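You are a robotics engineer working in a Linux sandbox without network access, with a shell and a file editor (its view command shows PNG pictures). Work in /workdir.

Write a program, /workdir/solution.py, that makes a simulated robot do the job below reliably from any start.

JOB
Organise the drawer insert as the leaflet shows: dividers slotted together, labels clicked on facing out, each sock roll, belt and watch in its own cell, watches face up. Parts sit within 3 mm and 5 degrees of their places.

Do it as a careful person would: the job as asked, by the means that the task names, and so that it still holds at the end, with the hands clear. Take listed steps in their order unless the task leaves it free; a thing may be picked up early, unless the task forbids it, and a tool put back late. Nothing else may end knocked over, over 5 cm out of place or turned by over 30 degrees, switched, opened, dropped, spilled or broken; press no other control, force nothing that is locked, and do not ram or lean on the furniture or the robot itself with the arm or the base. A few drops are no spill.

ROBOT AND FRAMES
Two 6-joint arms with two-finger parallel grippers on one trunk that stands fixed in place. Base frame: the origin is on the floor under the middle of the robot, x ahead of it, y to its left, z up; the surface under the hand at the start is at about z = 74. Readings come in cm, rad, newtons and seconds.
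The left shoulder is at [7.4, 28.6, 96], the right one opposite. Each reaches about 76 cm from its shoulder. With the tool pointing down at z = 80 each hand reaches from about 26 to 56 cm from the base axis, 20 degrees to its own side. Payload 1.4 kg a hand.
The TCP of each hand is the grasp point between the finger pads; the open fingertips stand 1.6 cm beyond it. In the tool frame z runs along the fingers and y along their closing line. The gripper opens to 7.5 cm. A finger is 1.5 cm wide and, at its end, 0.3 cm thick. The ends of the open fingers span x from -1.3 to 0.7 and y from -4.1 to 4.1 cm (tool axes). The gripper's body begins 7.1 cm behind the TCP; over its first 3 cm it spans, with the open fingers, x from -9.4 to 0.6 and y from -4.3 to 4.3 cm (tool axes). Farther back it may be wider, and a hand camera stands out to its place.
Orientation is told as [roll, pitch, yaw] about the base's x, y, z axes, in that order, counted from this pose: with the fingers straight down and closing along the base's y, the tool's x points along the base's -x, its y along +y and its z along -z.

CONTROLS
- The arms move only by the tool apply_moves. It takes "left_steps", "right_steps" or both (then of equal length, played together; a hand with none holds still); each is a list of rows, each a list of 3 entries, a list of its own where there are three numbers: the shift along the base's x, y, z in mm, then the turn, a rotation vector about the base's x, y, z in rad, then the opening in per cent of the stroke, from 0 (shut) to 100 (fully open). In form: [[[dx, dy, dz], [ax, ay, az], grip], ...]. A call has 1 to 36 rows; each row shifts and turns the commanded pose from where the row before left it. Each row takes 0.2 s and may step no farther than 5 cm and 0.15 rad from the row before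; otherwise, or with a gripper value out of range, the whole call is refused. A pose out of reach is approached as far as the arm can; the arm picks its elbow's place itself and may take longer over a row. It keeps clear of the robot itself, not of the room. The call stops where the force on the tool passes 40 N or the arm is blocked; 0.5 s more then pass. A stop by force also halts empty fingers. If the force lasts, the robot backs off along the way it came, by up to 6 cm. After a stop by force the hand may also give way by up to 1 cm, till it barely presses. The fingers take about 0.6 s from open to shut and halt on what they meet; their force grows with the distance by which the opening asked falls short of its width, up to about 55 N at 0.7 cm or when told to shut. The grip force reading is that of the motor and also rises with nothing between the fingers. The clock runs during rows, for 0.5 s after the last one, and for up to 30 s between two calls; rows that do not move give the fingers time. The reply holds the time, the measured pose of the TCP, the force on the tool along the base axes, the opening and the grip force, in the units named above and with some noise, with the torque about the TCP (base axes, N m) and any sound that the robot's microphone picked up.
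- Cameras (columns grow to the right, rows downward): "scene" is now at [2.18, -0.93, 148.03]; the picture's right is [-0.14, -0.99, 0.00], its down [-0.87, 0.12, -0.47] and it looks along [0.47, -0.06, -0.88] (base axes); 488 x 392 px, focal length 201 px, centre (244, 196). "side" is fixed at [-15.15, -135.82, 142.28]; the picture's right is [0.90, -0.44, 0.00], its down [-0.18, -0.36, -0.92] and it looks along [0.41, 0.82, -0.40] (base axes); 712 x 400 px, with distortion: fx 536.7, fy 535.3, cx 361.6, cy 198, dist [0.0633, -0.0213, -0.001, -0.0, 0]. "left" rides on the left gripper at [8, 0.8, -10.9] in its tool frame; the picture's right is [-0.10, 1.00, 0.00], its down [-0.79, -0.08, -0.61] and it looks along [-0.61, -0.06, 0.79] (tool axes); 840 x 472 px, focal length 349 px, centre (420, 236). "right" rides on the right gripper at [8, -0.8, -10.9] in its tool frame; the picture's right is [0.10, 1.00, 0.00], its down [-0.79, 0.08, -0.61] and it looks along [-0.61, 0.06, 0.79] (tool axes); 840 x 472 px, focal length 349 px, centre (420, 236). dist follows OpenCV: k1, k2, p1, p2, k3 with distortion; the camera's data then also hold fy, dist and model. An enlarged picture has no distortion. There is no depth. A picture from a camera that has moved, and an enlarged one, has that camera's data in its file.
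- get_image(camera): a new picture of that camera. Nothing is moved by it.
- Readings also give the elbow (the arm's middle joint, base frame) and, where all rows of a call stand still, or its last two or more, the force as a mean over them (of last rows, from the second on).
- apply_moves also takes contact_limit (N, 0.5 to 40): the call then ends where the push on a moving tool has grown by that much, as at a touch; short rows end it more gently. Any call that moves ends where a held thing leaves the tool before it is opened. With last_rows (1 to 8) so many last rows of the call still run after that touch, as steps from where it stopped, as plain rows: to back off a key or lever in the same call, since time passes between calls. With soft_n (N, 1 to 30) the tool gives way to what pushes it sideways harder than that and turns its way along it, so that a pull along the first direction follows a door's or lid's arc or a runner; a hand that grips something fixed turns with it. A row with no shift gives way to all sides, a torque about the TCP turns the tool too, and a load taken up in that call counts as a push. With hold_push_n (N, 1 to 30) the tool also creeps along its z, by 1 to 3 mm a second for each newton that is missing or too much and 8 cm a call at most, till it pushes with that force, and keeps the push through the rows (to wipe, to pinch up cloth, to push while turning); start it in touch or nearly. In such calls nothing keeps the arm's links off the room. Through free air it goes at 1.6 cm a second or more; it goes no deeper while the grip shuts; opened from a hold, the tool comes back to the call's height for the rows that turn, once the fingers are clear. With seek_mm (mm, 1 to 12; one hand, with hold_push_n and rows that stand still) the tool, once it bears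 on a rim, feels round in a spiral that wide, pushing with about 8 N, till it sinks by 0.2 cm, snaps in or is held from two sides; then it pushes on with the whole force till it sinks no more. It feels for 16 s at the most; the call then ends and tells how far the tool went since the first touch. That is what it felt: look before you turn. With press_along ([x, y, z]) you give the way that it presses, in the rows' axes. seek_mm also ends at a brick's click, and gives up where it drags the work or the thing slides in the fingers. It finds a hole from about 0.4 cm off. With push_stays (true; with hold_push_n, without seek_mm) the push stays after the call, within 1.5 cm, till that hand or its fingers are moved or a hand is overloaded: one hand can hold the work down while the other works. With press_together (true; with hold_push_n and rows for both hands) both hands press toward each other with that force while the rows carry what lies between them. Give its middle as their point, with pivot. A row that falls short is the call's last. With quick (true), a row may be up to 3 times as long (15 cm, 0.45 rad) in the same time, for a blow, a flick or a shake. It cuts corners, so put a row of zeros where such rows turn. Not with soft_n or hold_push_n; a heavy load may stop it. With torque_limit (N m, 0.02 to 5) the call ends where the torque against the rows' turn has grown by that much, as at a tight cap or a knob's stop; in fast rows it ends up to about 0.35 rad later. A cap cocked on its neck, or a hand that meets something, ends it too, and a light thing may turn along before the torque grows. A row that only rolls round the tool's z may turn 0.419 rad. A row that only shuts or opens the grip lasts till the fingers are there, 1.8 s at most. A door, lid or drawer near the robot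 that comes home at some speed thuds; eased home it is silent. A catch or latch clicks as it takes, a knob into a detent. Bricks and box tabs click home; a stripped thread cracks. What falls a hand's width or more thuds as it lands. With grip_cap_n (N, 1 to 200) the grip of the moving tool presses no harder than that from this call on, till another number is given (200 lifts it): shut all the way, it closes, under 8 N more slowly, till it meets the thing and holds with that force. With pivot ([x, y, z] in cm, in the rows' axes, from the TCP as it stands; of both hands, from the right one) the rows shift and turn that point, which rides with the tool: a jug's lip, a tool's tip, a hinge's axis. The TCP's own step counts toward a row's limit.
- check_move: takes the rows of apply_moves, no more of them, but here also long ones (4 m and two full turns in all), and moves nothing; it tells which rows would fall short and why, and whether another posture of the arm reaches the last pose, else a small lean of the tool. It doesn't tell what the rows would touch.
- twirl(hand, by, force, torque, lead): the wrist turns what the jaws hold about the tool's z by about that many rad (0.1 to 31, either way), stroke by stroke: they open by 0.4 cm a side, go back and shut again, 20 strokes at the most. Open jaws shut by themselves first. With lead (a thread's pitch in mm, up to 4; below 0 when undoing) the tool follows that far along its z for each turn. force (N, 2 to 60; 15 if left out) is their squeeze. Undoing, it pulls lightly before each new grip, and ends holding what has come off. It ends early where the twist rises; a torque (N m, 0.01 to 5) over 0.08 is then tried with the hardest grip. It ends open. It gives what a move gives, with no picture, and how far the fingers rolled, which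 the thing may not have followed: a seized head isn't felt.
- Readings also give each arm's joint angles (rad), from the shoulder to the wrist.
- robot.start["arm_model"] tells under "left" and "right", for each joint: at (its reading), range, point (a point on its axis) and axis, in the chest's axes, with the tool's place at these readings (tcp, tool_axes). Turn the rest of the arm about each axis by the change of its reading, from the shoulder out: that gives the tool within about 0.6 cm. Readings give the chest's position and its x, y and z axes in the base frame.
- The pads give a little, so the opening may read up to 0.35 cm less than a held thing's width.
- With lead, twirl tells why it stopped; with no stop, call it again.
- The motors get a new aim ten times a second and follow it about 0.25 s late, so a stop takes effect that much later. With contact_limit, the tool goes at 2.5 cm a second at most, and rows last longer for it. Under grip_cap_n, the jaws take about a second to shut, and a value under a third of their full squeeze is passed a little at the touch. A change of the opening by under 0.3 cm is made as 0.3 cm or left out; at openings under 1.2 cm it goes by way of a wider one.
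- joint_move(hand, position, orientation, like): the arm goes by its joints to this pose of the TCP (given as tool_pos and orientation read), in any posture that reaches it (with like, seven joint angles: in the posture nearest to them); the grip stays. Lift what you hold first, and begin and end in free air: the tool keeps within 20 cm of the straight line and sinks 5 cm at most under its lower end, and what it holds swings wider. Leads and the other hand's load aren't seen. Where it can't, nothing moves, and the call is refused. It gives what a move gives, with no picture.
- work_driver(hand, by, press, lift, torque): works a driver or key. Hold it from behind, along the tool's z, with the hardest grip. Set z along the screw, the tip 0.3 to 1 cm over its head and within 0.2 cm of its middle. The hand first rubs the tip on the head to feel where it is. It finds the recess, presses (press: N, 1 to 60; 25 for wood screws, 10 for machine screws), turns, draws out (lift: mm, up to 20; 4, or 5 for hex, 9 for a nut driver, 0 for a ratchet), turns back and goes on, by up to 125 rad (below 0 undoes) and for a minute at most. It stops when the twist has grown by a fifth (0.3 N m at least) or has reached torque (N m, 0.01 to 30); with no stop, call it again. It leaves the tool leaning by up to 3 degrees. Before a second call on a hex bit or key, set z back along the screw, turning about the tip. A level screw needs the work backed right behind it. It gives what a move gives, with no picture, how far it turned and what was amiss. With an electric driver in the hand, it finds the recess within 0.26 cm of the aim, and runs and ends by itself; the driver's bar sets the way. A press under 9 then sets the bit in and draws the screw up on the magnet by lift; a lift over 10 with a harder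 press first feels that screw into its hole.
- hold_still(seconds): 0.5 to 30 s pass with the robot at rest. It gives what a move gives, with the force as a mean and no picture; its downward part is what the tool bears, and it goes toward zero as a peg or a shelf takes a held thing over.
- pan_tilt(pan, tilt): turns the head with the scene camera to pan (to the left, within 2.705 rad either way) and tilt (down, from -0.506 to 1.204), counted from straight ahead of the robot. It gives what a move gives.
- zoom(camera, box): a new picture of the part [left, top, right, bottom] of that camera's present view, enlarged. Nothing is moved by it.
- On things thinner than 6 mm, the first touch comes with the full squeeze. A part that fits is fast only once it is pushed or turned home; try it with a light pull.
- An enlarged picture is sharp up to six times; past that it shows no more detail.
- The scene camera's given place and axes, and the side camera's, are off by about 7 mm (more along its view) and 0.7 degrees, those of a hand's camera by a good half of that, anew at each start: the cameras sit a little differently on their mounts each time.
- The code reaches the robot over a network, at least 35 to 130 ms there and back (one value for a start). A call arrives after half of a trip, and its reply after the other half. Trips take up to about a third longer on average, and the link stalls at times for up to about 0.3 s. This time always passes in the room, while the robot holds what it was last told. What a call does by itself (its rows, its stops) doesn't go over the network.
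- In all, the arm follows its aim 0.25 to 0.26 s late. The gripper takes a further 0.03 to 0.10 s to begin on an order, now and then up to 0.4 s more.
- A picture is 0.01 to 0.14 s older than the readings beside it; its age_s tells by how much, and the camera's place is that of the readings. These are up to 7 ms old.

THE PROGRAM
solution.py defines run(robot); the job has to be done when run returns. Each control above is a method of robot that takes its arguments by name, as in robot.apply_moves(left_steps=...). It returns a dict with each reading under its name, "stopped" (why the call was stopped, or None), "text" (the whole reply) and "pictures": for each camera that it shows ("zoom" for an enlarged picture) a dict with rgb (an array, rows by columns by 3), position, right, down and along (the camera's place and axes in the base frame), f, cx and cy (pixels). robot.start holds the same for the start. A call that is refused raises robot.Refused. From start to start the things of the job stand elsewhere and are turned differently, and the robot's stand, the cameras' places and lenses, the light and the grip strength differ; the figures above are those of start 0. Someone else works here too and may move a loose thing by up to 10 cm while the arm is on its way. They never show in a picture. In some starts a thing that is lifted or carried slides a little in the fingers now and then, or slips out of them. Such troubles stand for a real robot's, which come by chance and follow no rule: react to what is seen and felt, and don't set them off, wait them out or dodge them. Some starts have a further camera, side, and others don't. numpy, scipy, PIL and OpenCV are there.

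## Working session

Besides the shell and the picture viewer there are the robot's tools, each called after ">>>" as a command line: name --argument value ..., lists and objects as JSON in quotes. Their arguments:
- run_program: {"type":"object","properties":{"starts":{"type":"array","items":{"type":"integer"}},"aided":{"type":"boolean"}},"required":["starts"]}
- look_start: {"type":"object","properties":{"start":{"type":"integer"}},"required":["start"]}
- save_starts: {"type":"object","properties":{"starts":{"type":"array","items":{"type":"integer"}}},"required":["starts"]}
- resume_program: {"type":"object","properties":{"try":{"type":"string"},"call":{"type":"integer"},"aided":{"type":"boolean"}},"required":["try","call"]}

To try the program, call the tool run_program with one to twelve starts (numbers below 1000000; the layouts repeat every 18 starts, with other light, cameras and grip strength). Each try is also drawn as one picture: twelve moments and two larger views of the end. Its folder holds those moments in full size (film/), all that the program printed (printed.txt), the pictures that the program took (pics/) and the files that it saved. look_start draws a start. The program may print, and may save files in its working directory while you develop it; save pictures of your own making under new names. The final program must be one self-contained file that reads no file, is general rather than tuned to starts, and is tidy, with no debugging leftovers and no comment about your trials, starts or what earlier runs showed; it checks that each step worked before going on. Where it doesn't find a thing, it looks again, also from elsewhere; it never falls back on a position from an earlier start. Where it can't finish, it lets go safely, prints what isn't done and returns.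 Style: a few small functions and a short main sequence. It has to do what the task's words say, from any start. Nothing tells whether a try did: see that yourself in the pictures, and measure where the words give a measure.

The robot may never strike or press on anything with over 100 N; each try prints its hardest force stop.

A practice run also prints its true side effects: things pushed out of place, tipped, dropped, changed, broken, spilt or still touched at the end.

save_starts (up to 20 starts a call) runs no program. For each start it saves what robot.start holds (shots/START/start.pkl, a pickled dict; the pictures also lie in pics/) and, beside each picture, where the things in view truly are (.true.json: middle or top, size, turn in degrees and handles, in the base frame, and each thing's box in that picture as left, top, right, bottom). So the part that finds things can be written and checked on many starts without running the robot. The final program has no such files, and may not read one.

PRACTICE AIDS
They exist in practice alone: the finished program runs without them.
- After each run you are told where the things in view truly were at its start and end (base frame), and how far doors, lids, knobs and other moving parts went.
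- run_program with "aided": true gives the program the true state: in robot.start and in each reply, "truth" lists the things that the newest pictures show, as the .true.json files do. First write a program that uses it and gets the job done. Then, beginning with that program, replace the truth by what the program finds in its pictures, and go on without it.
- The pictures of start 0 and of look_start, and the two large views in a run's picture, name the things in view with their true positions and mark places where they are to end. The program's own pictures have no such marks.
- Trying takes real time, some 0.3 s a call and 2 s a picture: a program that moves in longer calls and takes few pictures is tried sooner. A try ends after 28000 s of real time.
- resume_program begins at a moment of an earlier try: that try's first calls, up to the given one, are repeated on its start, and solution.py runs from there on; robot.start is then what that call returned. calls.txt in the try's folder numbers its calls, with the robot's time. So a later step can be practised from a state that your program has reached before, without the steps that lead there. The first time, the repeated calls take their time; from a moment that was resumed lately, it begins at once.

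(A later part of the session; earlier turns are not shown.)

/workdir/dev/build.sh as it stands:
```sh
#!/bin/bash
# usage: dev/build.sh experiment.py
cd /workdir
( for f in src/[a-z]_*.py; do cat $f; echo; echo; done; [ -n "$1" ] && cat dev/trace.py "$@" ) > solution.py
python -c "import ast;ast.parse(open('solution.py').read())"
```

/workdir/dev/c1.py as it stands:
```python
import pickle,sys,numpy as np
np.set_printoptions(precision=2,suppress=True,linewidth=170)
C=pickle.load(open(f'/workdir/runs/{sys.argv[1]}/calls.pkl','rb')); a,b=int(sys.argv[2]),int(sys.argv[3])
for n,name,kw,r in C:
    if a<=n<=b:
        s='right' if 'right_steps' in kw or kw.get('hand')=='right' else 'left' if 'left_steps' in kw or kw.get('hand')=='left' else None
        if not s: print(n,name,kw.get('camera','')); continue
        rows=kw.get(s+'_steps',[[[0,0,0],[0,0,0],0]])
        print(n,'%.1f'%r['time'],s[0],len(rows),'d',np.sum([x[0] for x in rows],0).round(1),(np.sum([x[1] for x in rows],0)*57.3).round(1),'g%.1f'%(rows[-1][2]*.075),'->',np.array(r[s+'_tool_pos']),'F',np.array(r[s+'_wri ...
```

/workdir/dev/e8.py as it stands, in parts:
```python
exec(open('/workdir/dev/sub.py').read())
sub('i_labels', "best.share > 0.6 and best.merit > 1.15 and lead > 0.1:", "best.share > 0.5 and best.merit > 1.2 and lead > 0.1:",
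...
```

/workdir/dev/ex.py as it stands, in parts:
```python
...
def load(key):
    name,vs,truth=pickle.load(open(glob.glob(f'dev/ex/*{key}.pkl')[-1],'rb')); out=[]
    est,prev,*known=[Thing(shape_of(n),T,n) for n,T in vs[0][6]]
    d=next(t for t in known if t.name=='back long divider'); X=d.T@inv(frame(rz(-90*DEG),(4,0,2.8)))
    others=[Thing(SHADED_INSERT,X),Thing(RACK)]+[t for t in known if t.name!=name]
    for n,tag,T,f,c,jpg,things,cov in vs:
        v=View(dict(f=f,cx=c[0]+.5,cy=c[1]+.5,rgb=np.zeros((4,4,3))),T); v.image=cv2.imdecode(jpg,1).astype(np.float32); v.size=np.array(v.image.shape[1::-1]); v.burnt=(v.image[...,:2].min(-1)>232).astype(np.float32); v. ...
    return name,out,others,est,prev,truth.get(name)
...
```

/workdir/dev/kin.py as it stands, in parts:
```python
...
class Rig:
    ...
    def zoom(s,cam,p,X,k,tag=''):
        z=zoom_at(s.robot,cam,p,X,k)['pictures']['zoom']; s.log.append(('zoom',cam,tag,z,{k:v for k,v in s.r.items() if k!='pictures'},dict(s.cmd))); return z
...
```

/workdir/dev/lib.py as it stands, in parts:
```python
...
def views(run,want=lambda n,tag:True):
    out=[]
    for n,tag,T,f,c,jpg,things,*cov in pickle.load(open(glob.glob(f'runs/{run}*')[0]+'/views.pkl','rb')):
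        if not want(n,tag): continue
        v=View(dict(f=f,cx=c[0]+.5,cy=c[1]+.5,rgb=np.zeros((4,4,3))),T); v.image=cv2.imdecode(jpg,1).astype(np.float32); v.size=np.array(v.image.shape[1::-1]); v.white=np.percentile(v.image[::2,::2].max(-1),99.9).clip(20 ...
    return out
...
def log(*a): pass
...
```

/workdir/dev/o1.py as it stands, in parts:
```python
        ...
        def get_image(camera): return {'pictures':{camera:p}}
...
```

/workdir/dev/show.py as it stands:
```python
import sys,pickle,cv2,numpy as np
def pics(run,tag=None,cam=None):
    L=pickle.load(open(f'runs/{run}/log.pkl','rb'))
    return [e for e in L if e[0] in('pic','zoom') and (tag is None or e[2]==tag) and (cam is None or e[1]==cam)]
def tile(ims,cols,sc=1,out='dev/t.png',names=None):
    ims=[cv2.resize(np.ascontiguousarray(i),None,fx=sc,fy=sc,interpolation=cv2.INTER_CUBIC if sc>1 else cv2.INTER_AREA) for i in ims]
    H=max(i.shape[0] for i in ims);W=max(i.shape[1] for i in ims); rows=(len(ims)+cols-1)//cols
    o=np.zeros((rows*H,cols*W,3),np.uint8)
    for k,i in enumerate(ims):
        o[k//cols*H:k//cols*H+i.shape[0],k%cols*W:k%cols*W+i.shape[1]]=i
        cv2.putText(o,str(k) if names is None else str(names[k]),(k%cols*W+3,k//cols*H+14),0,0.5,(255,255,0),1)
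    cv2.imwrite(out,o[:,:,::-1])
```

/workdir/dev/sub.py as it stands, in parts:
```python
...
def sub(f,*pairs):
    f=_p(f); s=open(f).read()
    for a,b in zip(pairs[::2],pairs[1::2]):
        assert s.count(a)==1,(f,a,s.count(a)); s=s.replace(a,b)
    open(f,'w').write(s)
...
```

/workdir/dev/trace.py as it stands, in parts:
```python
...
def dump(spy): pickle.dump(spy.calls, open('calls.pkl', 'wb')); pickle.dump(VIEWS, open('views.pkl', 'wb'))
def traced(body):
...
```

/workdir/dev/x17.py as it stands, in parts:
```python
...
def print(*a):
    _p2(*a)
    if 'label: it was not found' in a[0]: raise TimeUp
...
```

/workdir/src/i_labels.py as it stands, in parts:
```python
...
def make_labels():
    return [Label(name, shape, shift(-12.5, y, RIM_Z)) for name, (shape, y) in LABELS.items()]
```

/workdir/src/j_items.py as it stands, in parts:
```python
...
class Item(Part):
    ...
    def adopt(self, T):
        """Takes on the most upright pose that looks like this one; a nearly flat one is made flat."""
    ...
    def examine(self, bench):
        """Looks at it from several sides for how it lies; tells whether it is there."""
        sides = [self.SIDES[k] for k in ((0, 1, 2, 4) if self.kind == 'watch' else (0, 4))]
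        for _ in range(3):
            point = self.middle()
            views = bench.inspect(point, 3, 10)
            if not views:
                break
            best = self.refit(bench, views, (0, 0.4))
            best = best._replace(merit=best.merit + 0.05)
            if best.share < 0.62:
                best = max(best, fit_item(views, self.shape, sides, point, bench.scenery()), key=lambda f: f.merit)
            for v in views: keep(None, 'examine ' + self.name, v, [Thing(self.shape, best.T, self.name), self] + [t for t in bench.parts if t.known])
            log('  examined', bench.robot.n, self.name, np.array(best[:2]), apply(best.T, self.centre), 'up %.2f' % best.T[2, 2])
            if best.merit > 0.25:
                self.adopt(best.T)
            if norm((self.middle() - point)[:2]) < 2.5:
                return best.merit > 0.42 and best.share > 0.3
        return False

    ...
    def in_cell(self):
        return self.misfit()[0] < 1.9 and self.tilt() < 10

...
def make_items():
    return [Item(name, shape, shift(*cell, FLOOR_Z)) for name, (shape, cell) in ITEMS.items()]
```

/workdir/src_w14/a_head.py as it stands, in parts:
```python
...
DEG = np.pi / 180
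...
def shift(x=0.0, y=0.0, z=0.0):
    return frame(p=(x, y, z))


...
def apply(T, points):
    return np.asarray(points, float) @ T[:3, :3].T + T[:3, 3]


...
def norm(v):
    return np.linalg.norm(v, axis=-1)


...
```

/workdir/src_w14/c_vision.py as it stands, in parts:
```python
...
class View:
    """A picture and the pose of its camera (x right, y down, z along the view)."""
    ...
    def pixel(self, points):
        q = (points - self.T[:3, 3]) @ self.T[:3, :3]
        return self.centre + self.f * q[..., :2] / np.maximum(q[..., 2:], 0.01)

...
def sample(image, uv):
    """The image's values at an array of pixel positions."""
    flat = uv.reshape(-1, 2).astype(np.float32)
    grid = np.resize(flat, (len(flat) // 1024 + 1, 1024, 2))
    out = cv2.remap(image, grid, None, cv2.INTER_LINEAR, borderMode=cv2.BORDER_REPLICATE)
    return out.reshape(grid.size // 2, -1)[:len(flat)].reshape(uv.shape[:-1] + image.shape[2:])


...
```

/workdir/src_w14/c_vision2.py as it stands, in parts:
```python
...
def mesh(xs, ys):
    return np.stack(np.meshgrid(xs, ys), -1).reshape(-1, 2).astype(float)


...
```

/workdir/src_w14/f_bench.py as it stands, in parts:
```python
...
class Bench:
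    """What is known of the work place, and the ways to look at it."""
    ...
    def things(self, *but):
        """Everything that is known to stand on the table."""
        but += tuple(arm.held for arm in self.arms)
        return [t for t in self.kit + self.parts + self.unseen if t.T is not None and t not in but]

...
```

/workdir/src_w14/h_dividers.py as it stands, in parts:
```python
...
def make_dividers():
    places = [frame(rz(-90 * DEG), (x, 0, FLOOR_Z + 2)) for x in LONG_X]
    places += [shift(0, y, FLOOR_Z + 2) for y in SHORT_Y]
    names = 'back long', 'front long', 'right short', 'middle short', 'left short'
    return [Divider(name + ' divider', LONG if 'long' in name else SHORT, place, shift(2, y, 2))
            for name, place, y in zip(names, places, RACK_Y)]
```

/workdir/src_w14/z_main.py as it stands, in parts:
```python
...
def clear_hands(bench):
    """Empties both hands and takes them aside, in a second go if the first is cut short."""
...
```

```bash
cd /workdir && ls dev/*.png | head -40; ls start0/pics; python -c "
import json;d=json.load(open('shots/0/pics/000_scene.true.json')) if __import__('os').path.exists('shots/0/pics/000_scene.true.json') else None;print(json.dumps(d)[:2500])"; ls shots/0 shots/0/pics; ls runs/051_start195/film
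```

```text
dev/m0.png
dev/m1.png
dev/m2.png
dev/t.png
dev/t1.png
dev/t2.png
000_left.json
000_left.png
000_right.json
000_right.png
000_scene.json
000_scene.png
000_side.json
000_side.png
{"time_s": 0.0, "things": [{"name": "drawer insert", "centre": [35.5, -4.0, 78.0], "size": [32.0, 26.0, 6.4], "yaw": -90.0, "tilt": 0, "foot_top_z": [74.8, 81.2], "box": [196, 170, 289, 247]}, {"name": "long divider", "centre": [37.5, 16.5, 76.8], "size": [29.9, 0.4, 4.0], "yaw": 0.0, "tilt": 0, "foot_top_z": [74.8, 78.8], "box": [184, 202, 188, 248]}, {"name": "long divider", "centre": [37.5, 20.3, 76.8], "size": [29.9, 0.4, 4.0], "yaw": 0.0, "tilt": 0, "foot_top_z": [74.8, 78.8], "box": [173, 176, 179, 250]}, {"name": "short divider", "centre": [37.5, 24.1, 76.8], "size": [23.9, 0.4, 4.0], "yaw": 0.0, "tilt": 0, "foot_top_z": [74.8, 78.8], "box": [162, 183, 170, 243]}, {"name": "short divider", "centre": [37.5, 27.9, 76.8], "size": [23.9, 0.4, 4.0], "yaw": 0.0, "tilt": 0, "foot_top_z": [74.8, 78.8], "box": [151, 184, 161, 244]}, {"name": "short divider", "centre": [37.5, 31.7, 76.8], "size": [23.9, 0.4, 4.0], "yaw": 0.0, "tilt": 0, "foot_top_z": [74.8, 78.8], "box": [140, 185, 152, 245]}, {"name": "sock roll", "centre": [41.9, -26.0, 77.2], "size": [5.6, 4.9, 4.7], "yaw": -96.0, "tilt": 0, "foot_top_z": [74.8, 79.5], "box": [283, 180, 298, 193]}, {"name": "sock roll", "centre": [24.5, -34.8, 77.2], "size": [5.6, 4.9, 4.7], "yaw": -90.0, "tilt": 0, "foot_top_z": [74.8, 79.5], "box": [315, 216, 335, 231]}, {"name": "sock roll", "centre": [41.9, -43.6, 77.2], "size": [5.6, 4.9, 4.8], "yaw": -84.0, "tilt": 0, "foot_top_z": [74.8, 79.6], "box": [323, 175, 341, 189]}, {"name": "sock roll", "centre": [33.2, -26.0, 77.2], "size": [5.6, 4.9, 4.8], "yaw": -96.0, "tilt": 0, "foot_top_z": [74.8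, 79.6], "box": [287, 199, 304, 212]}, {"name": "sock roll", "centre": [50.6, -30.6, 77.2], "size": [5.6, 4.9, 4.7], "yaw": 127.0, "tilt": 0, "foot_top_z": [74.8, 79.5], "box": [288, 160, 304, 177]}, {"name": "sock roll", "centre": [33.8, -45.8, 77.2], "size": [5.6, 4.9, 4.7], "yaw": -98.0, "tilt": 0, "foot_top_z": [74.8, 79.5], "box": [334, 192, 354, 205]}, {"name": "coiled belt", "centre": [50.6, -43.6, 76.3], "size": [5.7, 5.7, 3.0], "yaw": -90.0, "tilt": 0, "foot_top_z": [74.8, 77.8], "box": [319, 160, 332, 173]}, {"name": "coiled belt", "centre": [24.5, -26.0, 76.3], "size": [5.7, 5.7, 3.0], "yaw": 20.0, "tilt": 0, "foot_top_z": [74.8, 77.8], "box": [293, 220, 309, 236]}, {"name": "coiled belt", "centre": [33.2, -34.8, 76.3], "size": [5.7, 5.7, 3.0], "yaw": 130.0, "tilt": 0, "foot_top_z": [74.8, 77.8], "box": [309, 196, 325, 212]}, {"name": "padded watch", "centre": [53.0
shots/0:
pics
start.pkl

shots/0/pics:
000_left.json
000_left.png
000_left.true.json
000_right.json
000_right.png
000_right.true.json
000_scene.json
000_scene.png
000_scene.true.json
000_side.json
000_side.png
000_side.true.json
00_0s.png
01_52s.png
02_161s.png
03_263s.png
04_409s.png
05_799s.png
06_989s.png
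07_1375s.png
08_1699s.png
09_2106s.png
10_2895s.png
11_3100s.png
```

```bash
cd /workdir && python - <<'E'
import json,glob,numpy as np,cv2
d=json.load(open('shots/0/pics/000_scene.true.json')); print([k for k in d], [t['name'] for t in d['things']][14:], {k:v for k,v in d.items() if k!='things'})
# find the picture that shows the leaflet best
best=[]
for f in glob.glob('runs/00[1-3]_*/pics/*.json'):
    j=json.load(open(f)); 
    if 'zoom' in f: best.append((f,j.get('f'),np.round(j['along'],2)))
for b in sorted(best)[:20]: print(b)
E
```

```text
['time_s', 'things'] ['coiled belt', 'padded watch'] {'time_s': 0.0}
```

```bash
cd /workdir && ls runs | head; ls runs/001*; python - <<'E'
import json,glob,numpy as np,cv2
out=[]
for f in glob.glob('runs/051_start18[03]/pics/*_right.json')+glob.glob('runs/051_start18[03]/pics/00*_zoom.json'):
    j=json.load(open(f)); k=[k for k in j if 'along' in k or 'look' in k][0]
    out.append((round(j[k][0],2),f))
print(sorted(out)[-5:])
E
```

```text
002_start5
003_start5
004_start0
004_start1
004_start2
004_start3
004_start4
004_start5
004_start6
004_start7
[(0.83, 'runs/051_start183/pics/916_right.json'), (0.89, 'runs/051_start180/pics/1076_right.json'), (0.9, 'runs/051_start183/pics/686_right.json'), (0.92, 'runs/051_start183/pics/035_right.json'), (0.94, 'runs/051_start180/pics/034_right.json')]ls: cannot access 'runs/001*': No such file or directory
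```

View /workdir/start0/pics/000_scene.png

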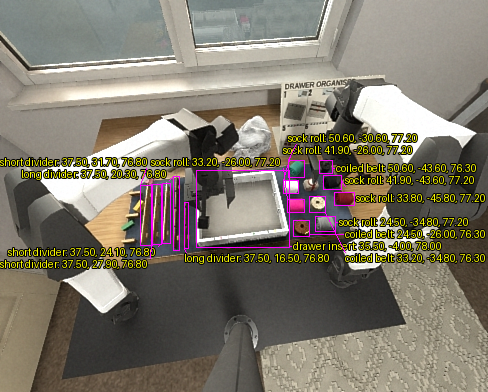

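```bash
cd /workdir && ls runs/002_start5/pics runs/004_start0/pics | head -40; python - <<'E'
import json,glob,numpy as np
for f in sorted(glob.glob('runs/00[2-4]_start[05]/pics/*zoom.json'))[:16]:
    j=json.load(open(f)); print(f,{k:(np.round(v,2).tolist() if not isinstance(v,str) else v) for k,v in j.items() if 'along' in k or 'look' in k or k.startswith('f')})
E
```

```text
runs/004_start0/pics:
011_zoom.pngls: cannot access 'runs/002_start5/pics': No such file or directory
```

View /workdir/runs/004_start0/pics/011_zoom.png

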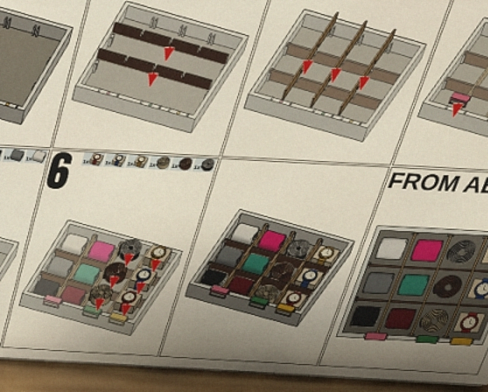

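```bash
cd /workdir && cat > dev/x10.py <<'E'
def body(robot):
    bench = Bench(robot, make_dividers(), make_labels(), make_items())
    clear_hands(bench)
    robot.pan_tilt(pan=-0.5, tilt=0.7)
    p = robot.get_image(camera='scene')['pictures']['scene']
    cv2.imwrite('full.png', p['rgb'][..., ::-1])
    for k, b in enumerate([[170, 130, 330, 260], [250, 190, 331, 255]]):
        z = robot.zoom(camera='scene', box=b)['pictures']['zoom']
        cv2.imwrite('z%d.png' % k, z['rgb'][..., ::-1])
run = traced(body)
E
dev/build.sh dev/x10.py
```

```text
(no output)
```

>>> resume_program --try "051_start180" --call 1

```text
start 180: the program ran to its end; ended at 8 s after 0 calls; force stops 0; side effects: none; picture: runs/052_start180/film.png
truly, at the start (base frame, cm): drawer insert middle [35.5, -4.0, 78.0], turned -90.0 degrees; long divider middle [37.5, 16.5, 76.8], turned 0.0 degrees; long divider middle [37.5, 20.3, 76.8], turned 0.0 degrees; short divider middle [37.5, 24.1, 76.8], turned 0.0 degrees; short divider middle [37.5, 27.9, 76.8], turned 0.0 degrees; short divider middle [37.5, 31.7, 76.8], turned 0.0 degrees; sock roll middle [41.9, -26.0, 77.2], turned -96.0 degrees; sock roll middle [24.5, -34.8, 77.2], turned -90.0 degrees; sock roll middle [41.9, -43.6, 77.2], turned -84.0 degrees; sock roll middle [33.2, -26.0, 77.2], turned -96.0 degrees; sock roll middle [50.6, -30.6, 77.2], turned 127.0 degrees; sock roll middle [33.8, -45.8, 77.2], turned -98.0 degrees; coiled belt middle [50.6, -43.6, 76.3], turned -90.0 degrees; coiled belt middle [24.5, -26.0, 76.3], turned 20.0 degrees; coiled belt middle [33.2, -34.8, 76.3], turned 130.0 degrees; padded watch middle [53.0, -53.6, 76.2], turned 159.0 degrees
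truly, at the end (base frame, cm): drawer insert middle [35.5, -4.0, 78.0], turned -90.0 degrees; long divider middle [37.5, 16.5, 76.8], turned 0.0 degrees; long divider middle [37.5, 20.3, 76.8], turned 0.0 degrees; short divider middle [37.5, 24.1, 76.8], turned 0.0 degrees; short divider middle [37.5, 27.9, 76.8], turned 0.0 degrees; short divider middle [37.5, 31.7, 76.8], turned 0.0 degrees; sock roll middle [41.9, -26.0, 77.2], turned -96.0 degrees; sock roll middle [24.5, -34.8, 77.2], turned -90.0 degrees; sock roll middle [41.9, -43.6, 77.2], turned -84.0 degrees; sock roll middle [33.2, -26.0, 77.2], turned -96.0 degrees; sock roll middle [50.6, -30.6, 77.2], turned 127.0 degrees; sock roll middle [33.8, -45.8, 77.2], turned -98.0 degrees; coiled belt middle [50.6, -43.6, 76.3], turned -90.0 degrees; coiled belt middle [24.5, -26.0, 76.3], turned 20.0 degrees; coiled belt middle [33.2, -34.8, 76.3], turned 130.0 degrees; padded watch middle [53.0, -53.6, 76.2], turned 159.0 degrees
Traceback (most recent call last):
  File "solution.py", line 2373, in run
    try: body(spy)
         ~~~~^^^^^
  File "solution.py", line 2379, in body
    bench = Bench(robot, make_dividers(), make_labels(), make_items())
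  File "solution.py", line 1199, in __init__
    self.left, self.right = self.arms = Arm(robot, 'left'), Arm(robot, 'right')
                                        ~~~^^^^^^^^^^^^^^^
  File "solution.py", line 994, in __init__
    mount = inv(read_pose(robot.start, side)) @ camera_pose(robot.start['pictures'][side])
                                                            ~~~~~~~~~~~~~~~~~~~~~~~^^^^^^
KeyError: 'left'
```

>>> resume_program --try "051_start180" --call 0

```text
refused: call: 1 to 1127 in that try
```

```bash
cd /workdir && head -6 runs/051_start180/calls.txt; sed -i '/bench/d' dev/x10.py; dev/build.sh dev/x10.py
```

```text
1 7.8 s apply_moves
2 10.2 s apply_moves
3 17.1 s apply_moves
4 18.3 s pan_tilt
5 18.4 s get_image
6 18.9 s zoom
```

>>> resume_program --try "051_start180" --call 4

```text
start 180: the program ran to its end; ended at 20 s after 4 calls; force stops 0; side effects: none; picture: runs/053_start180/film.png
truly, at the start (base frame, cm): drawer insert middle [35.5, -4.0, 78.0], turned -90.0 degrees; long divider middle [37.5, 16.5, 76.8], turned 0.0 degrees; long divider middle [37.5, 20.3, 76.8], turned 0.0 degrees; short divider middle [37.5, 24.1, 76.8], turned 0.0 degrees; short divider middle [37.5, 27.9, 76.8], turned 0.0 degrees; short divider middle [37.5, 31.7, 76.8], turned 0.0 degrees; sock roll middle [41.9, -26.0, 77.2], turned -96.0 degrees; sock roll middle [24.5, -34.8, 77.2], turned -90.0 degrees; sock roll middle [41.9, -43.6, 77.2], turned -84.0 degrees; sock roll middle [33.2, -26.0, 77.2], turned -96.0 degrees; sock roll middle [50.6, -30.6, 77.2], turned 127.0 degrees; sock roll middle [33.8, -45.8, 77.2], turned -98.0 degrees; coiled belt middle [50.6, -43.6, 76.3], turned -90.0 degrees; coiled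 belt middle [24.5, -26.0, 76.3], turned 20.0 degrees; coiled belt middle [33.2, -34.8, 76.3], turned 130.0 degrees; padded watch middle [53.0, -53.6, 76.2], turned 159.0 degrees
truly, at the end (base frame, cm): drawer insert middle [35.5, -4.0, 78.0], turned -90.0 degrees; long divider middle [37.5, 16.5, 76.8], turned 0.0 degrees; long divider middle [37.5, 20.3, 76.8], turned 0.0 degrees; short divider middle [37.5, 24.1, 76.8], turned 0.0 degrees; short divider middle [37.5, 27.9, 76.8], turned 0.0 degrees; short divider middle [37.5, 31.7, 76.8], turned 0.0 degrees; sock roll middle [41.9, -26.0, 77.2], turned -96.0 degrees; sock roll middle [24.5, -34.8, 77.2], turned -90.0 degrees; sock roll middle [41.9, -43.6, 77.2], turned -84.0 degrees; sock roll middle [33.2, -26.0, 77.2], turned -96.0 degrees; sock roll middle [50.6, -30.6, 77.2], turned 127.0 degrees; sock roll middle [33.8, -45.8, 77.2], turned -98.0 degrees; coiled belt middle [50.6, -43.6, 76.3], turned -90.0 degrees; coiled belt middle [24.5, -26.0, 76.3], turned 20.0 degrees; coiled belt middle [33.2, -34.8, 76.3], turned 130.0 degrees; padded watch middle [53.0, -53.6, 76.2], turned 159.0 degrees
```

```bash
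cd /workdir/runs/053_start180 && python -c "
import cv2,numpy as np
cv2.imwrite('/workdir/dev/t.png',np.hstack([cv2.resize(cv2.imread(f),(488,392)) for f in ('full.png','z0.png','z1.png')]))"
```

```text
(no output)
```

View /workdir/dev/t.png

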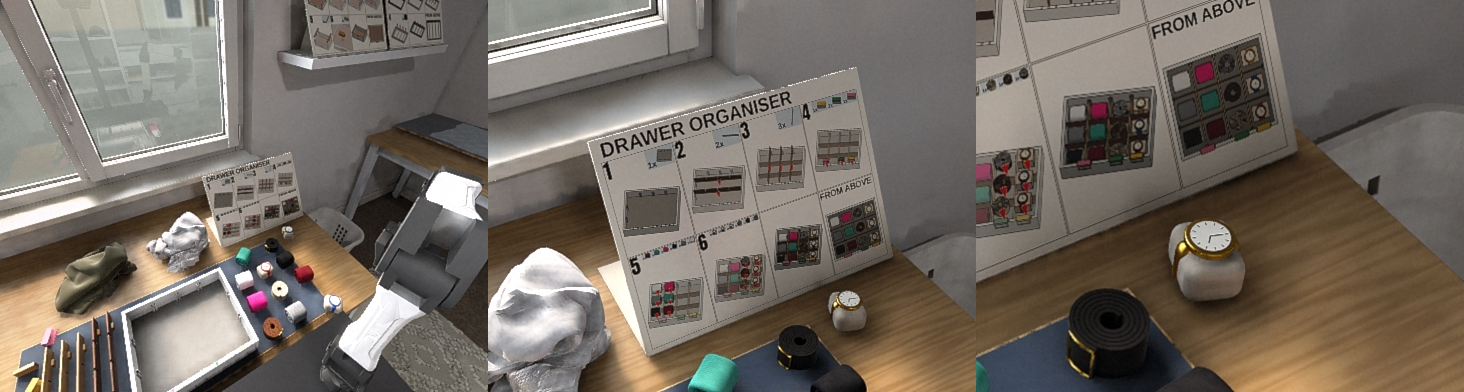

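```bash
cd /workdir && cat dev/lib.py | head -40; grep -n "^class View" -A48 src/c_vision.py; grep -n "^def mesh" -A4 src/*.py
```

```text
import sys,pickle,glob,json,time,os
os.chdir('/workdir'); sys.path.insert(0,'/workdir/dev')
for _f in sorted(glob.glob('/workdir/src/[a-y]_*.py')): exec(compile(open(_f).read(),_f,'exec'))
from show import pics,tile
from scipy.optimize import least_squares
np.set_printoptions(precision=2,suppress=True,linewidth=170)
def load_pic(path):
    p=json.load(open(path+'.json')); p['rgb']=cv2.imread(path+'.png')[:,:,::-1].copy(); return p
def overlay(view,movers,others=[],sc=1,col=(255,0,0),im=None,gamma=0.75):
    if im is None: im=cv2.resize((255*(view.image/255)**gamma).astype(np.uint8),None,fx=sc,fy=sc,interpolation=cv2.INTER_CUBIC)
    P=expected_edges(view,movers,others,3000)[0]
    for u in (view.pixel(P)+0.5)*sc-0.5: cv2.circle(im,tuple(int(x) for x in np.round(u*16)),11,col,-1,cv2.LINE_AA,4)
    return im
def render(view,things,k=2):
    W,H=view.size//k; uv=np.stack(np.meshgrid(np.arange(W),np.arange(H)),-1).reshape(-1,2)*float(k)
    return (np.exp(cast(view,things,uv)[1])-12).clip(0,255).reshape(H,W,3).astype(np.uint8)
def views(run,want=lambda n,tag:True):
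    out=[]
    for n,tag,T,f,c,jpg,things,*cov in pickle.load(open(glob.glob(f'runs/{run}*')[0]+'/views.pkl','rb')):
        if not want(n,tag): continue
        v=View(dict(f=f,cx=c[0]+.5,cy=c[1]+.5,rgb=np.zeros((4,4,3))),T); v.image=cv2.imdecode(jpg,1).astype(np.float32); v.size=np.array(v.image.shape[1::-1]); v.white=np.percentile(v.image[::2,::2].max(-1),99.9).clip(205,250); v.burnt=(v.image[...,:2].min(-1)>.93*v.white).astype(np.float32); v.n,v.tag,v.things=n,tag,things; v.cover=[Thing(cshape(sol),U) for U,sol in cov[0]] if cov else []; out.append(v)
    return out
KIT=Shape(insert_solids()+rack_solids())
def rack(): return [Thing(KIT)]+[Thing(LONG if y<26 else SHORT,shift(2,y,2)) for y in RACK_Y]
def found(v,movers,others=[],sc=1):
    im=cv2.resize((255*(v.image/255)**0.8).astype(np.uint8),None,fx=sc,fy=sc,interpolation=cv2.INTER_CUBIC)
    P,N,C=expected_edges(v,movers,others,2000)
    if len(P)>1:
        e,cl=measure_edges(v,P,N,C,2); ok=cl*(abs(((e-v.pixel(P))*N).sum(1))<1.2)
        for u,o in zip((v.pixel(P)+.5)*sc-.5,ok): cv2.circle(im,tuple(int(x) for x in np.round(u*16)),18,(int(255*(1-o)),int(200*o),0),-1,cv2.LINE_AA,4)
    return im

_CS={}
def cshape(sol):
    k=np.vstack(sol).tobytes()
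    if k not in _CS: _CS[k]=Shape([(c,BLACK) for c in sol],50)
    return _CS[k]
def shape_of(n): return LABELS[n][0] if n in LABELS else ITEMS[n][0] if n in ITEMS else LONG if 'long' in n else SHORT
def things_of(v): return [Thing(shape_of(n),T,n) for n,T in v.things]
def log(*a): pass
3:class View:
4-    """A picture and the pose of its camera (x right, y down, z along the view)."""
5-
6-    def __init__(self, picture, T):
7-        self.T, self.f = T, picture['f']
8-        self.centre = np.array([picture['cx'], picture['cy']]) - 0.5
9-        self.image = cv2.GaussianBlur(picture['rgb'].astype(np.float32), (0, 0), 0.7)
10-        self.size = np.array(self.image.shape[1::-1])
11-        self.white = np.percentile(self.image[::2, ::2].max(-1), 99.9).clip(205, 250)   # where highlights clip
12-        self.burnt = (self.image[..., :2].min(-1) > 0.93 * self.white).astype(np.float32)
13-        self.cover = []
14-
15-    def pixel(self, points):
16-        q = (points - self.T[:3, 3]) @ self.T[:3, :3]
17-        return self.centre + self.f * q[..., :2] / np.maximum(q[..., 2:], 0.01)
18-
19-    def ray(self, uv):
20-        return np.insert((uv - self.centre) / self.f, 2, 1, axis=-1) @ self.T[:3, :3].T
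21-
22-    def shows(self, uv, margin=3):
23-        return ((uv > margin) & (uv < self.size - 1 - margin)).all(-1)
24-
25-
26-def camera_pose(picture):
27-    axes = np.column_stack([picture['right'], picture['down'], picture['along']])
28-    return frame(Rotation.from_matrix(axes).as_matrix(), picture['position'])
29-
30-
31-def sample(image, uv):
32-    """The image's values at an array of pixel positions."""
33-    flat = uv.reshape(-1, 2).astype(np.float32)
34-    grid = np.resize(flat, (len(flat) // 1024 + 1, 1024, 2))
35-    out = cv2.remap(image, grid, None, cv2.INTER_LINEAR, borderMode=cv2.BORDER_REPLICATE)
36-    return out.reshape(grid.size // 2, -1)[:len(flat)].reshape(uv.shape[:-1] + image.shape[2:])
37-
38-
39-def cast(view, things, uv, cover=True):
40-    """For each pixel the depth, the expected log colour and the index of the thing it shows."""
41-    depth, colour, index = np.full(len(uv), np.inf), np.zeros((len(uv), 3)), np.full(len(uv), -1)
42-    rays = view.ray(uv)
43-    for i, thing in enumerate(things + view.cover * cover):
44-        eye = apply(inv(thing.T), view.T[:3, 3]).astype(np.float32)
45-        local = (rays @ thing.T[:3, :3]).T.astype(np.float32)
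46-        for faces, (corners, paint) in zip(thing.shape.faces, thing.shape.solids):
47-            outline = view.pixel(apply(thing.T, corners))
48-            low, high = outline.min(0), outline.max(0)
49-            if (high < 0).any() or (low > view.size).any():
50-                continue
51-            k = np.flatnonzero((uv[:, 0] >= low[0]) & (uv[:, 0] <= high[0])
src/c_vision2.py:11:def mesh(xs, ys):
src/c_vision2.py-12-    return np.stack(np.meshgrid(xs, ys), -1).reshape(-1, 2).astype(float)
src/c_vision2.py-13-
src/c_vision2.py-14-
src/c_vision2.py-15-def balance(view, things):
```

```bash
cd /workdir && cat > dev/r2.py <<'E'
exec(open('/workdir/dev/lib.py').read())
TR={'050_start168':((39.82,1.93),[47.8,-1.8,39.7,-1.8,32.0,-1.9]),'050_start169':((45.48,-3.9),[53.4,-7.7,45.5,-7.7,37.3,-7.7]),'050_start170':((35.5,6.05),[43.6,2.5,35.5,2.4,27.6,2.3]),
'050_start171':((40.53,6.05),[48.8,2.1,40.6,2.2,32.6,2.3]),'050_start172':((40.5,1.05),[48.4,-2.6,40.5,-2.6,32.4,-2.8]),'050_start173':((45.5,6.06),[53.6,2.4,45.6,2.1,37.6,2.3]),
'050_start175':((45.5,11),[53.4,7.2,45.6,7.2,37.5,7.4]),'050_start176':((45.5,6.04),[53.6,2.3,45.6,2.4,37.3,2.2]),'050_start177':((50.42,6.1),[58.3,2.4,50.4,2.3,42.6,2.4]),
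'050_start178':((40.5,11.02),[48.4,7.0,40.5,7.4,32.7,7.2]),'050_start179':((45.5,-4),[53.7,-7.7,45.4,-7.6,37.3,-7.8]),
'051_start180':((35.52,-3.95),[43.6,-7.6,35.7,-7.6,27.5,-7.7]),'051_start182':((40.5,1.1),[48.6,-2.7,40.5,-2.7,32.5,-2.6]),'051_start183':((40.5,6.02),[48.5,2.4,40.6,2.2,32.3,2.3]),
'051_start184':((40.5,6.06),[48.4,2.2,40.6,2.3,32.5,2.2]),'051_start185':((45.5,11),[53.4,7.4,45.5,7.4,37.6,7.2]),'051_start187':((45.5,-3.86),[53.4,-7.9,45.5,-7.7,37.3,-7.6]),
'051_start188':((35.5,6.02),[43.6,2.4,35.5,2.4,27.4,2.4]),'051_start195':((50.5,6),[58.8,2.4,50.5,2.1,42.6,2.2]),'051_start196':((40.52,11),[48.5,7.0,40.6,7.3,32.7,7.3])}
out=[]
for r,(c,t) in TR.items():
    V=views(r,lambda n,tag:tag.startswith('examine') and 'belt' in tag)
    for k,n in enumerate(['black belt','brown belt','cream belt']):
        vs=[v for v in V if n in v.tag]; vs=[v for v in vs if v.n==vs[-1].n]
        for v in vs: v.image=v.image.astype(np.uint8); v.burnt=None; v.cover=[]
        out.append((r,n,np.array(t[2*k:2*k+2])-c,vs[0].things[0][1],[v.__dict__ for v in vs]))
pickle.dump(out,open('dev/belts.pkl','wb'))
ims=[]
for r,n,t,T,vs in out[9:12]+out[54:57]:
    row=[]
    for d in vs:
        v=View.__new__(View); v.__dict__=d
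        g=np.arange(-3.3,3.3,.03); P=np.insert(mesh(g,-g)+t,2,3.8,axis=1)
        im=sample(v.image,v.pixel(P)).reshape(len(g),len(g),3); im=(255*(im/255)**.6).astype(np.uint8); cv2.circle(im,(110,110),1,(255,0,0)); row.append(im)
    ims.append(np.vstack(row))
cv2.imwrite('dev/t.png',np.hstack(ims)[...,::-1])
E
timeout 500 python dev/r2.py
```

```text
(no output)
```

View /workdir/dev/t.png

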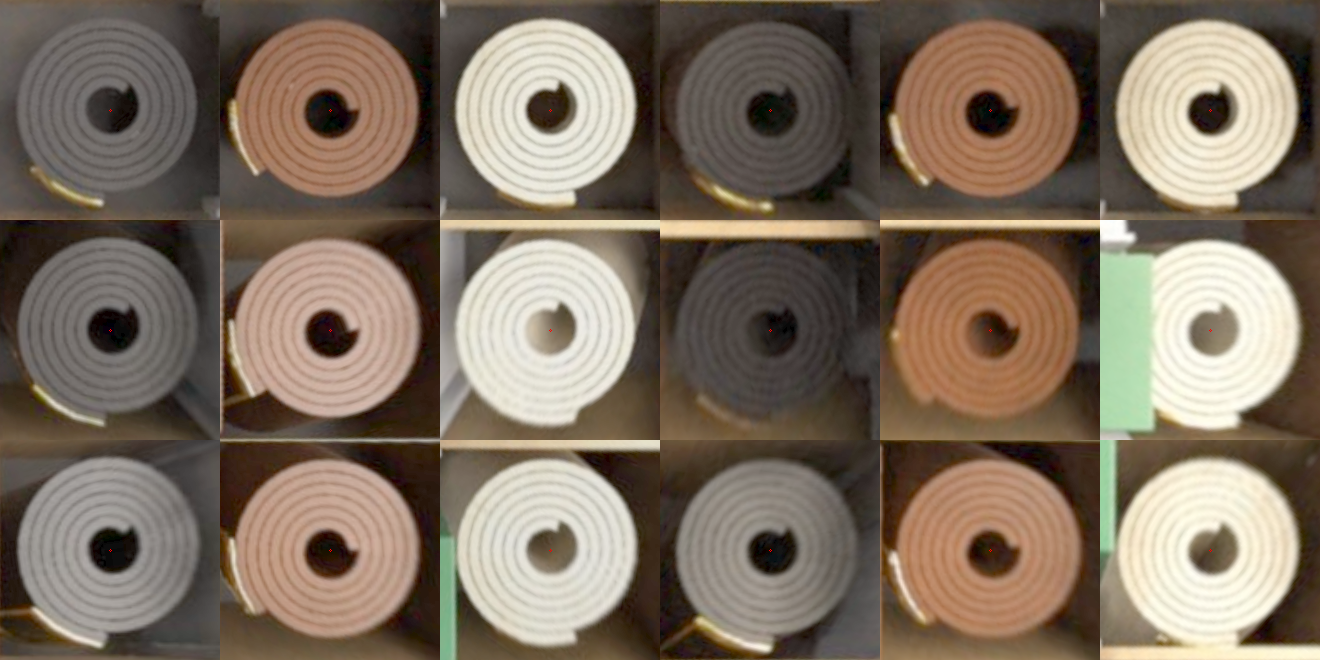

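```bash
cd /workdir && cat > dev/r3.py <<'E'
exec(open('/workdir/dev/lib.py').read())
B=pickle.load(open('dev/belts.pkl','rb'))
def coil(views,T,pitch):
    radius,angle=mesh(np.arange(1.0,2.3,0.07),np.arange(0,360,6)*DEG).T
    offsets=mesh(*[np.arange(-0.3,0.31,0.02)]*2)
    points=apply(T,np.insert(offsets[:,None]+np.c_[np.cos(angle),np.sin(angle)]*radius[:,None],2,3,axis=-1))
    waves=np.exp(1j*(2*np.pi*radius[:,None]/pitch+np.outer(angle,(1,-1))))
    res=[]
    for v in views:
        shade=np.log(v.image.mean(-1)+12); lines=np.clip(shade-cv2.GaussianBlur(shade,(0,0),2),-.05,.05)
        s=sample(lines,v.pixel(points)); res.append(abs(s@waves)/np.sqrt((s**2).sum(1,keepdims=True)*len(waves)+1e-9))
    return offsets,np.array(res)
def mk(vs):
    o=[]
    for d in vs:
        v=View.__new__(View); v.__dict__=dict(d); v.image=v.image.astype(np.float32); o.append(v)
    return o
for p in (.36,.37,.38,.39,.40,.41): print(p,np.mean([coil(mk(vs),T,p)[1].max((1,2)).mean() for r,n,t,T,vs in B[::7]]))
E=[]
for r,n,t,T,vs in B:
    o,R=coil(mk(vs),T,.385); w=R.max((1,2)); each=o[R.max(2).argmax(1)]
    a=o[R.mean(0).max(1).argmax()]; b=np.average(each,0,w**2)
    E.append([T[:2,3]-t,apply(T,np.r_[a,3])[:2]-t,apply(T,np.r_[b,3])[:2]-t,apply(T,np.r_[each[0],3])[:2]-t,(R.mean(0).max(),w[0])])
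E=np.array(E); print(E.mean(0).T,E.std(0).T,np.sort(norm(E[:,:4]),0)[-4:].T,np.sort(E[:,4],0)[:4].T,sep='\n')
E
timeout 550 python dev/r3.py
```

```text
0.36 0.6084871636065504
0.37 0.5737440698607225
0.38 0.5249299185095734
0.39 0.46677820203624204
0.4 0.40330748932087984
0.41 0.3378719302136382
[[-0.05 -0.01 -0.01 -0.01  0.47]
 [ 0.02  0.01  0.01  0.    0.5 ]]
[[0.1  0.04 0.04 0.03 0.04]
 [0.11 0.05 0.05 0.05 0.03]]
[[0.24 0.31 0.32 0.33]
 [0.12 0.15 0.16 0.19]
 [0.12 0.14 0.15 0.19]
 [0.09 0.13 0.14 0.19]]
[[0.34 0.36 0.39 0.4 ]
 [0.45 0.45 0.45 0.45]]
```

```bash
cd /workdir && sed -i 's/for p in (.36,.37,.38,.39,.40,.41)/for p in (.33,.34,.345,.35,.355)/; s/T,.385)/T,.35)/' dev/r3.py && timeout 550 python dev/r3.py
```

```text
0.33 0.5820144472289416
0.34 0.6168881304084738
0.345 0.6238890873446518
0.35 0.6244626676266138
0.355 0.6191287797745464
[[-0.05 -0.01 -0.01 -0.01  0.59]
 [ 0.02  0.01  0.01  0.01  0.63]]
[[0.1  0.04 0.03 0.03 0.06]
 [0.11 0.05 0.05 0.04 0.03]]
[[0.24 0.31 0.32 0.33]
 [0.12 0.13 0.16 0.19]
 [0.12 0.14 0.15 0.19]
 [0.09 0.13 0.14 0.19]]
[[0.39 0.41 0.45 0.47]
 [0.57 0.57 0.58 0.58]]
```

```bash
cd /workdir && python - <<'E'
exec(open('dev/sub.py').read())
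s=open('src/c_vision2.py').read().rstrip('\n')+'''


def centre_coil(view, T, pitch=0.35):
    """A belt's pose, centred on the spiral of its grooves where they show; its outline is lopsided."""
    radius, angle = mesh(np.arange(1.0, 2.3, 0.07), np.arange(0, 360, 6) * DEG).T
    offsets, shade = mesh(*[np.arange(-0.36, 0.37, 0.03)] * 2), np.log(view.image.mean(-1) + 12)
    top = np.insert(offsets[:, None] + radius[:, None] * np.c_[np.cos(angle), np.sin(angle)], 2, 3, axis=-1)
    grooves = sample(shade - cv2.GaussianBlur(shade, (0, 0), 2), view.pixel(apply(T, top))).clip(-0.05, 0.05)
    spirals = np.exp(1j * (2 * np.pi * radius[:, None] / pitch + np.outer(angle, (1, -1))))
    likeness = abs(grooves @ spirals).max(1) / (norm(grooves) * np.sqrt(len(radius)) + 1e-6)
    log('   coil', round(likeness.max(), 2), offsets[likeness.argmax()])
    return T @ shift(*offsets[likeness.argmax()]) if likeness.max() > 0.35 else T
'''
open('src/c_vision2.py','w').write(s)
sub('j_items',"""                self.adopt(best.T)
""","""                self.adopt(best.T)
            if self.kind == 'belt' and self.in_cell():
                self.T = centre_coil(views[0], self.T)
""")
E
grep -v "^look" runs/051_start181/log.txt | sed -n '/checkpoint cream_belt/,/checkpoint gold_watch/p' | grep -v "insert\|TROUBLE" | cut -c1-170 | head -24; python dev/c1.py 051_start181 1268 1276;  python dev/c1.py 051_start181 1298 1311; grep "^MOVE gold" runs/051_start181/log.txt | tail -1 | cut -c1-150
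```

```text
checkpoint cream_belt 1256
MOVE gold watch 1256 right 4.45 from [ 16.6  -21.28  -0.05] [yaw 54 lean 35] to [  8.   -11.25   0.95] [yaw 90 lean 35] set_down t 2644.2
   item gold watch [0.65 0.52] at [ 16.74 -21.21   0.01] [0.14 0.07 0.06] [ 1. -1.  1.]
PRINT 1275 gold watch: the hand has caught on something
   item gold watch [0.85 0.7 ] at [ 16.79 -21.22  -0.02] [ 0.05 -0.   -0.03] [-0.  2. -1.]
  examined 1286 gold watch [0.9 0.7] [ 16.8  -21.21   2.21] up 1.00
  judged gold watch 13.32 35.8 False
MOVE gold watch 1286 right 4.45 from [ 16.8  -21.21   0.  ] [yaw 54 lean 35] to [  8.   -11.25   1.4 ] [yaw 90 lean 35] set_down t 2705.6
   item gold watch [0.7  0.59] at [ 16.84 -21.38   0.06] [ 0.04 -0.16  0.06] [ 0. -1.  0.]
PRINT 1311 gold watch: the fingers do not get down beside it
   item gold watch [0.84 0.69] at [ 16.86 -21.24  -0.03] [ 0.02  0.14 -0.08] [ 0.  1. -1.]
  examined 1322 gold watch [0.89 0.69] [ 16.88 -21.24   2.2 ] up 1.00
  judged gold watch 13.39 36.3 False
MOVE gold watch 1322 right 4.45 from [ 16.88 -21.24   0.  ] [yaw 54 lean 35] to [  8.   -11.25   0.95] [yaw 90 lean 35] set_down t 2777.4
   item gold watch [0.74 0.63] at [ 16.89 -21.39   0.06] [ 0.01 -0.14  0.06] [-0.  0.  1.]
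PRINT 1346 gold watch: the fingers do not get down beside it
   item gold watch [0.87 0.71] at [ 16.86 -21.25  -0.02] [-0.03  0.14 -0.08] [ 0.  0. -1.]
  examined 1357 gold watch [0.92 0.71] [ 16.87 -21.25   2.21] up 1.00
  judged gold watch 13.39 36.3 False
MOVE gold watch 1357 right 4.45 from [ 16.87 -21.25   0.  ] [yaw 54 lean 35] to [  8.   -11.25   0.95] [yaw 90 lean 35] set_down t 2850.0
   item gold watch [0.73 0.61] at [ 16.87 -21.35   0.05] [-0.   -0.1   0.05] [-0.  0.  1.]
PRINT 1381 gold watch: the fingers do not get down beside it
   item gold watch [0.86 0.72] at [ 16.85 -21.25  -0.04] [-0.02  0.09 -0.09] [ 0.  0. -1.]
  examined 1392 gold watch [0.91 0.72] [ 16.87 -21.26   2.19] up 1.00
1268 2666.4 r 7 d [ -7.7   0.1 -40.5] [0.  2.8 0. ] g5.7 -> [ 62.   -25.68  78.6 ] F [-1. -0.  1.] w 5.6 0.0  
1269 2667.5 r 2 d [ 8.3 -0.1 26.6] [-0.  -2.8  0. ] g5.7 -> [ 62.17 -25.7   78.9 ] F [13. -2. -2.] w 5.6 0.0  
1270 2668.5 r 2 d [0.1 0.  0.3] [ 0.  -0.1  0. ] g5.7 -> [ 62.19 -25.7   78.89] F [ 4. -0. -2.] w 5.6 0.1  
1271 2669.5 r 2 d [0.2 0.  0.4] [ 0.  -0.1  0. ] g5.7 -> [ 62.19 -25.7   78.89] F [ 4. -1. -2.] w 5.6 0.1  
1272 2670.5 r 2 d [0.1 0.  0.3] [ 0. -0.  0.] g5.7 -> [ 62.2  -25.71  78.9 ] F [ 2. -1. -2.] w 5.6 0.0  
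1273 2671.5 r 2 d [0.1 0.  0.2] [ 0.  -0.1  0. ] g5.7 -> [ 62.2  -25.72  78.91] F [ 1. -0. -2.] w 5.6 0.1  
1274 2672.9 r 4 d [  0.2   0.  -11.6] [0.  0.1 0. ] g5.7 -> [ 62.61 -25.7   79.02] F [ 5. -1. -1.] w 5.6 0.2  
1275 2674.3 r 4 d [-0.  0.  0.] [0. 0. 0.] g5.7 -> [ 62.59 -25.7   78.86] F [ 6. -2.  0.] w 5.6 0.0  
1276 2675.7 r 3 d [0. 0. 0.] [0. 0. 0.] g6.5 -> [ 62.57 -25.7   78.85] F [ 5. -1. -0.] w 6.5 0.0  
1298 2730.1 r 2 d [ 0.1 -0.1  0.2] [-0. -0. -0.] g5.7 -> [ 62.31 -25.82  79.79] F [ 3. -0. -2.] w 5.7 0.1  
1299 2731.5 r 4 d [ 3.3  0.  -3.7] [ 0.  -1.1  0. ] g5.7 -> [ 62.85 -25.86  80.13] F [ 7. -0. -0.] w 5.7 0.0  
1300 2733.3 r 6 d [-13.    0.  -41.6] [0.  4.4 0. ] g5.7 -> [ 62.02 -25.91  77.55] F [-4. -0.  2.] w 5.7 0.1  
1301 2734.5 r 3 d [11.   1.9 32.3] [ 0.2 -4.3  2.2] g5.7 -> [ 62.24 -25.81  78.27] F [ 3.  0. -2.] w 5.7 0.1  
1302 2735.8 r 3 d [-0.7 -2.  -0.6] [-0.2  1.  -2.3] g5.7 -> [ 62.27 -25.92  78.45] F [ 5. -1. -0.] w 5.7 0.1  
1303 2736.8 r 2 d [0.  0.  0.2] [-0. -0.  0.] g5.7 -> [ 62.29 -25.83  78.45] F [ 3. -1. -1.] w 5.7 0.1  
1304 2737.8 r 2 d [ 0.1 -0.1  0.2] [ 0.  -0.1  0. ] g5.7 -> [ 62.31 -25.83  78.55] F [ 3.  0. -1.] w 5.7 0.1  
1305 2738.9 r 2 d [ 0.3 -5.3  1.2] [ 1.1 -0.1 -0.4] g5.7 -> [ 62.56 -26.08  78.87] F [12. -0. -4.] w 5.7 0.0  
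1306 2740.5 r 5 d [-11.4  -2.3 -45.7] [-0.8  3.7 -0.3] g5.7 -> [ 62.18 -26.21  76.76] F [ 0. -1.  2.] w 5.7 0.0  
1307 2741.5 r 2 d [11.1  4.5 33.3] [-0.2 -3.5  0.5] g5.7 -> [ 62.32 -26.    77.23] F [ 8. -0. -2.] w 5.7 0.0  
1308 2742.5 r 2 d [1.4 1.1 0.3] [-0.8 -1.1  2.1] g5.7 -> [ 62.66 -26.05  77.8 ] F [-0. -0. -0.] w 5.7 0.1  
1309 2743.7 r 3 d [-1.5  1.9  0. ] [ 0.8  1.  -1.8] g5.7 -> [ 62.55 -26.06  77.81] F [-6.  0. -1.] w 5.7 0.0  
1310 2744.9 r 3 d [-0.5  2.6  0.5] [1.  0.1 0.4] g5.7 -> [ 62.62 -25.79  78.11] F [ 6. -1. -1.] w 5.7 0.0  
1311 2746.1 r 3 d [ 0.2 -2.6 -1. ] [-1.   0.  -0.4] g5.7 -> [ 62.51 -25.88  78.15] F [ 0. -0. -1.] w 5.7 0.0  
MOVE gold watch 1609 right 4.45 from [ 16.89 -21.27   0.  ] [yaw 54 lean 35] to [  8.   -11.25   0.95] [yaw 90 lean 35] set_down t 3341.3
```

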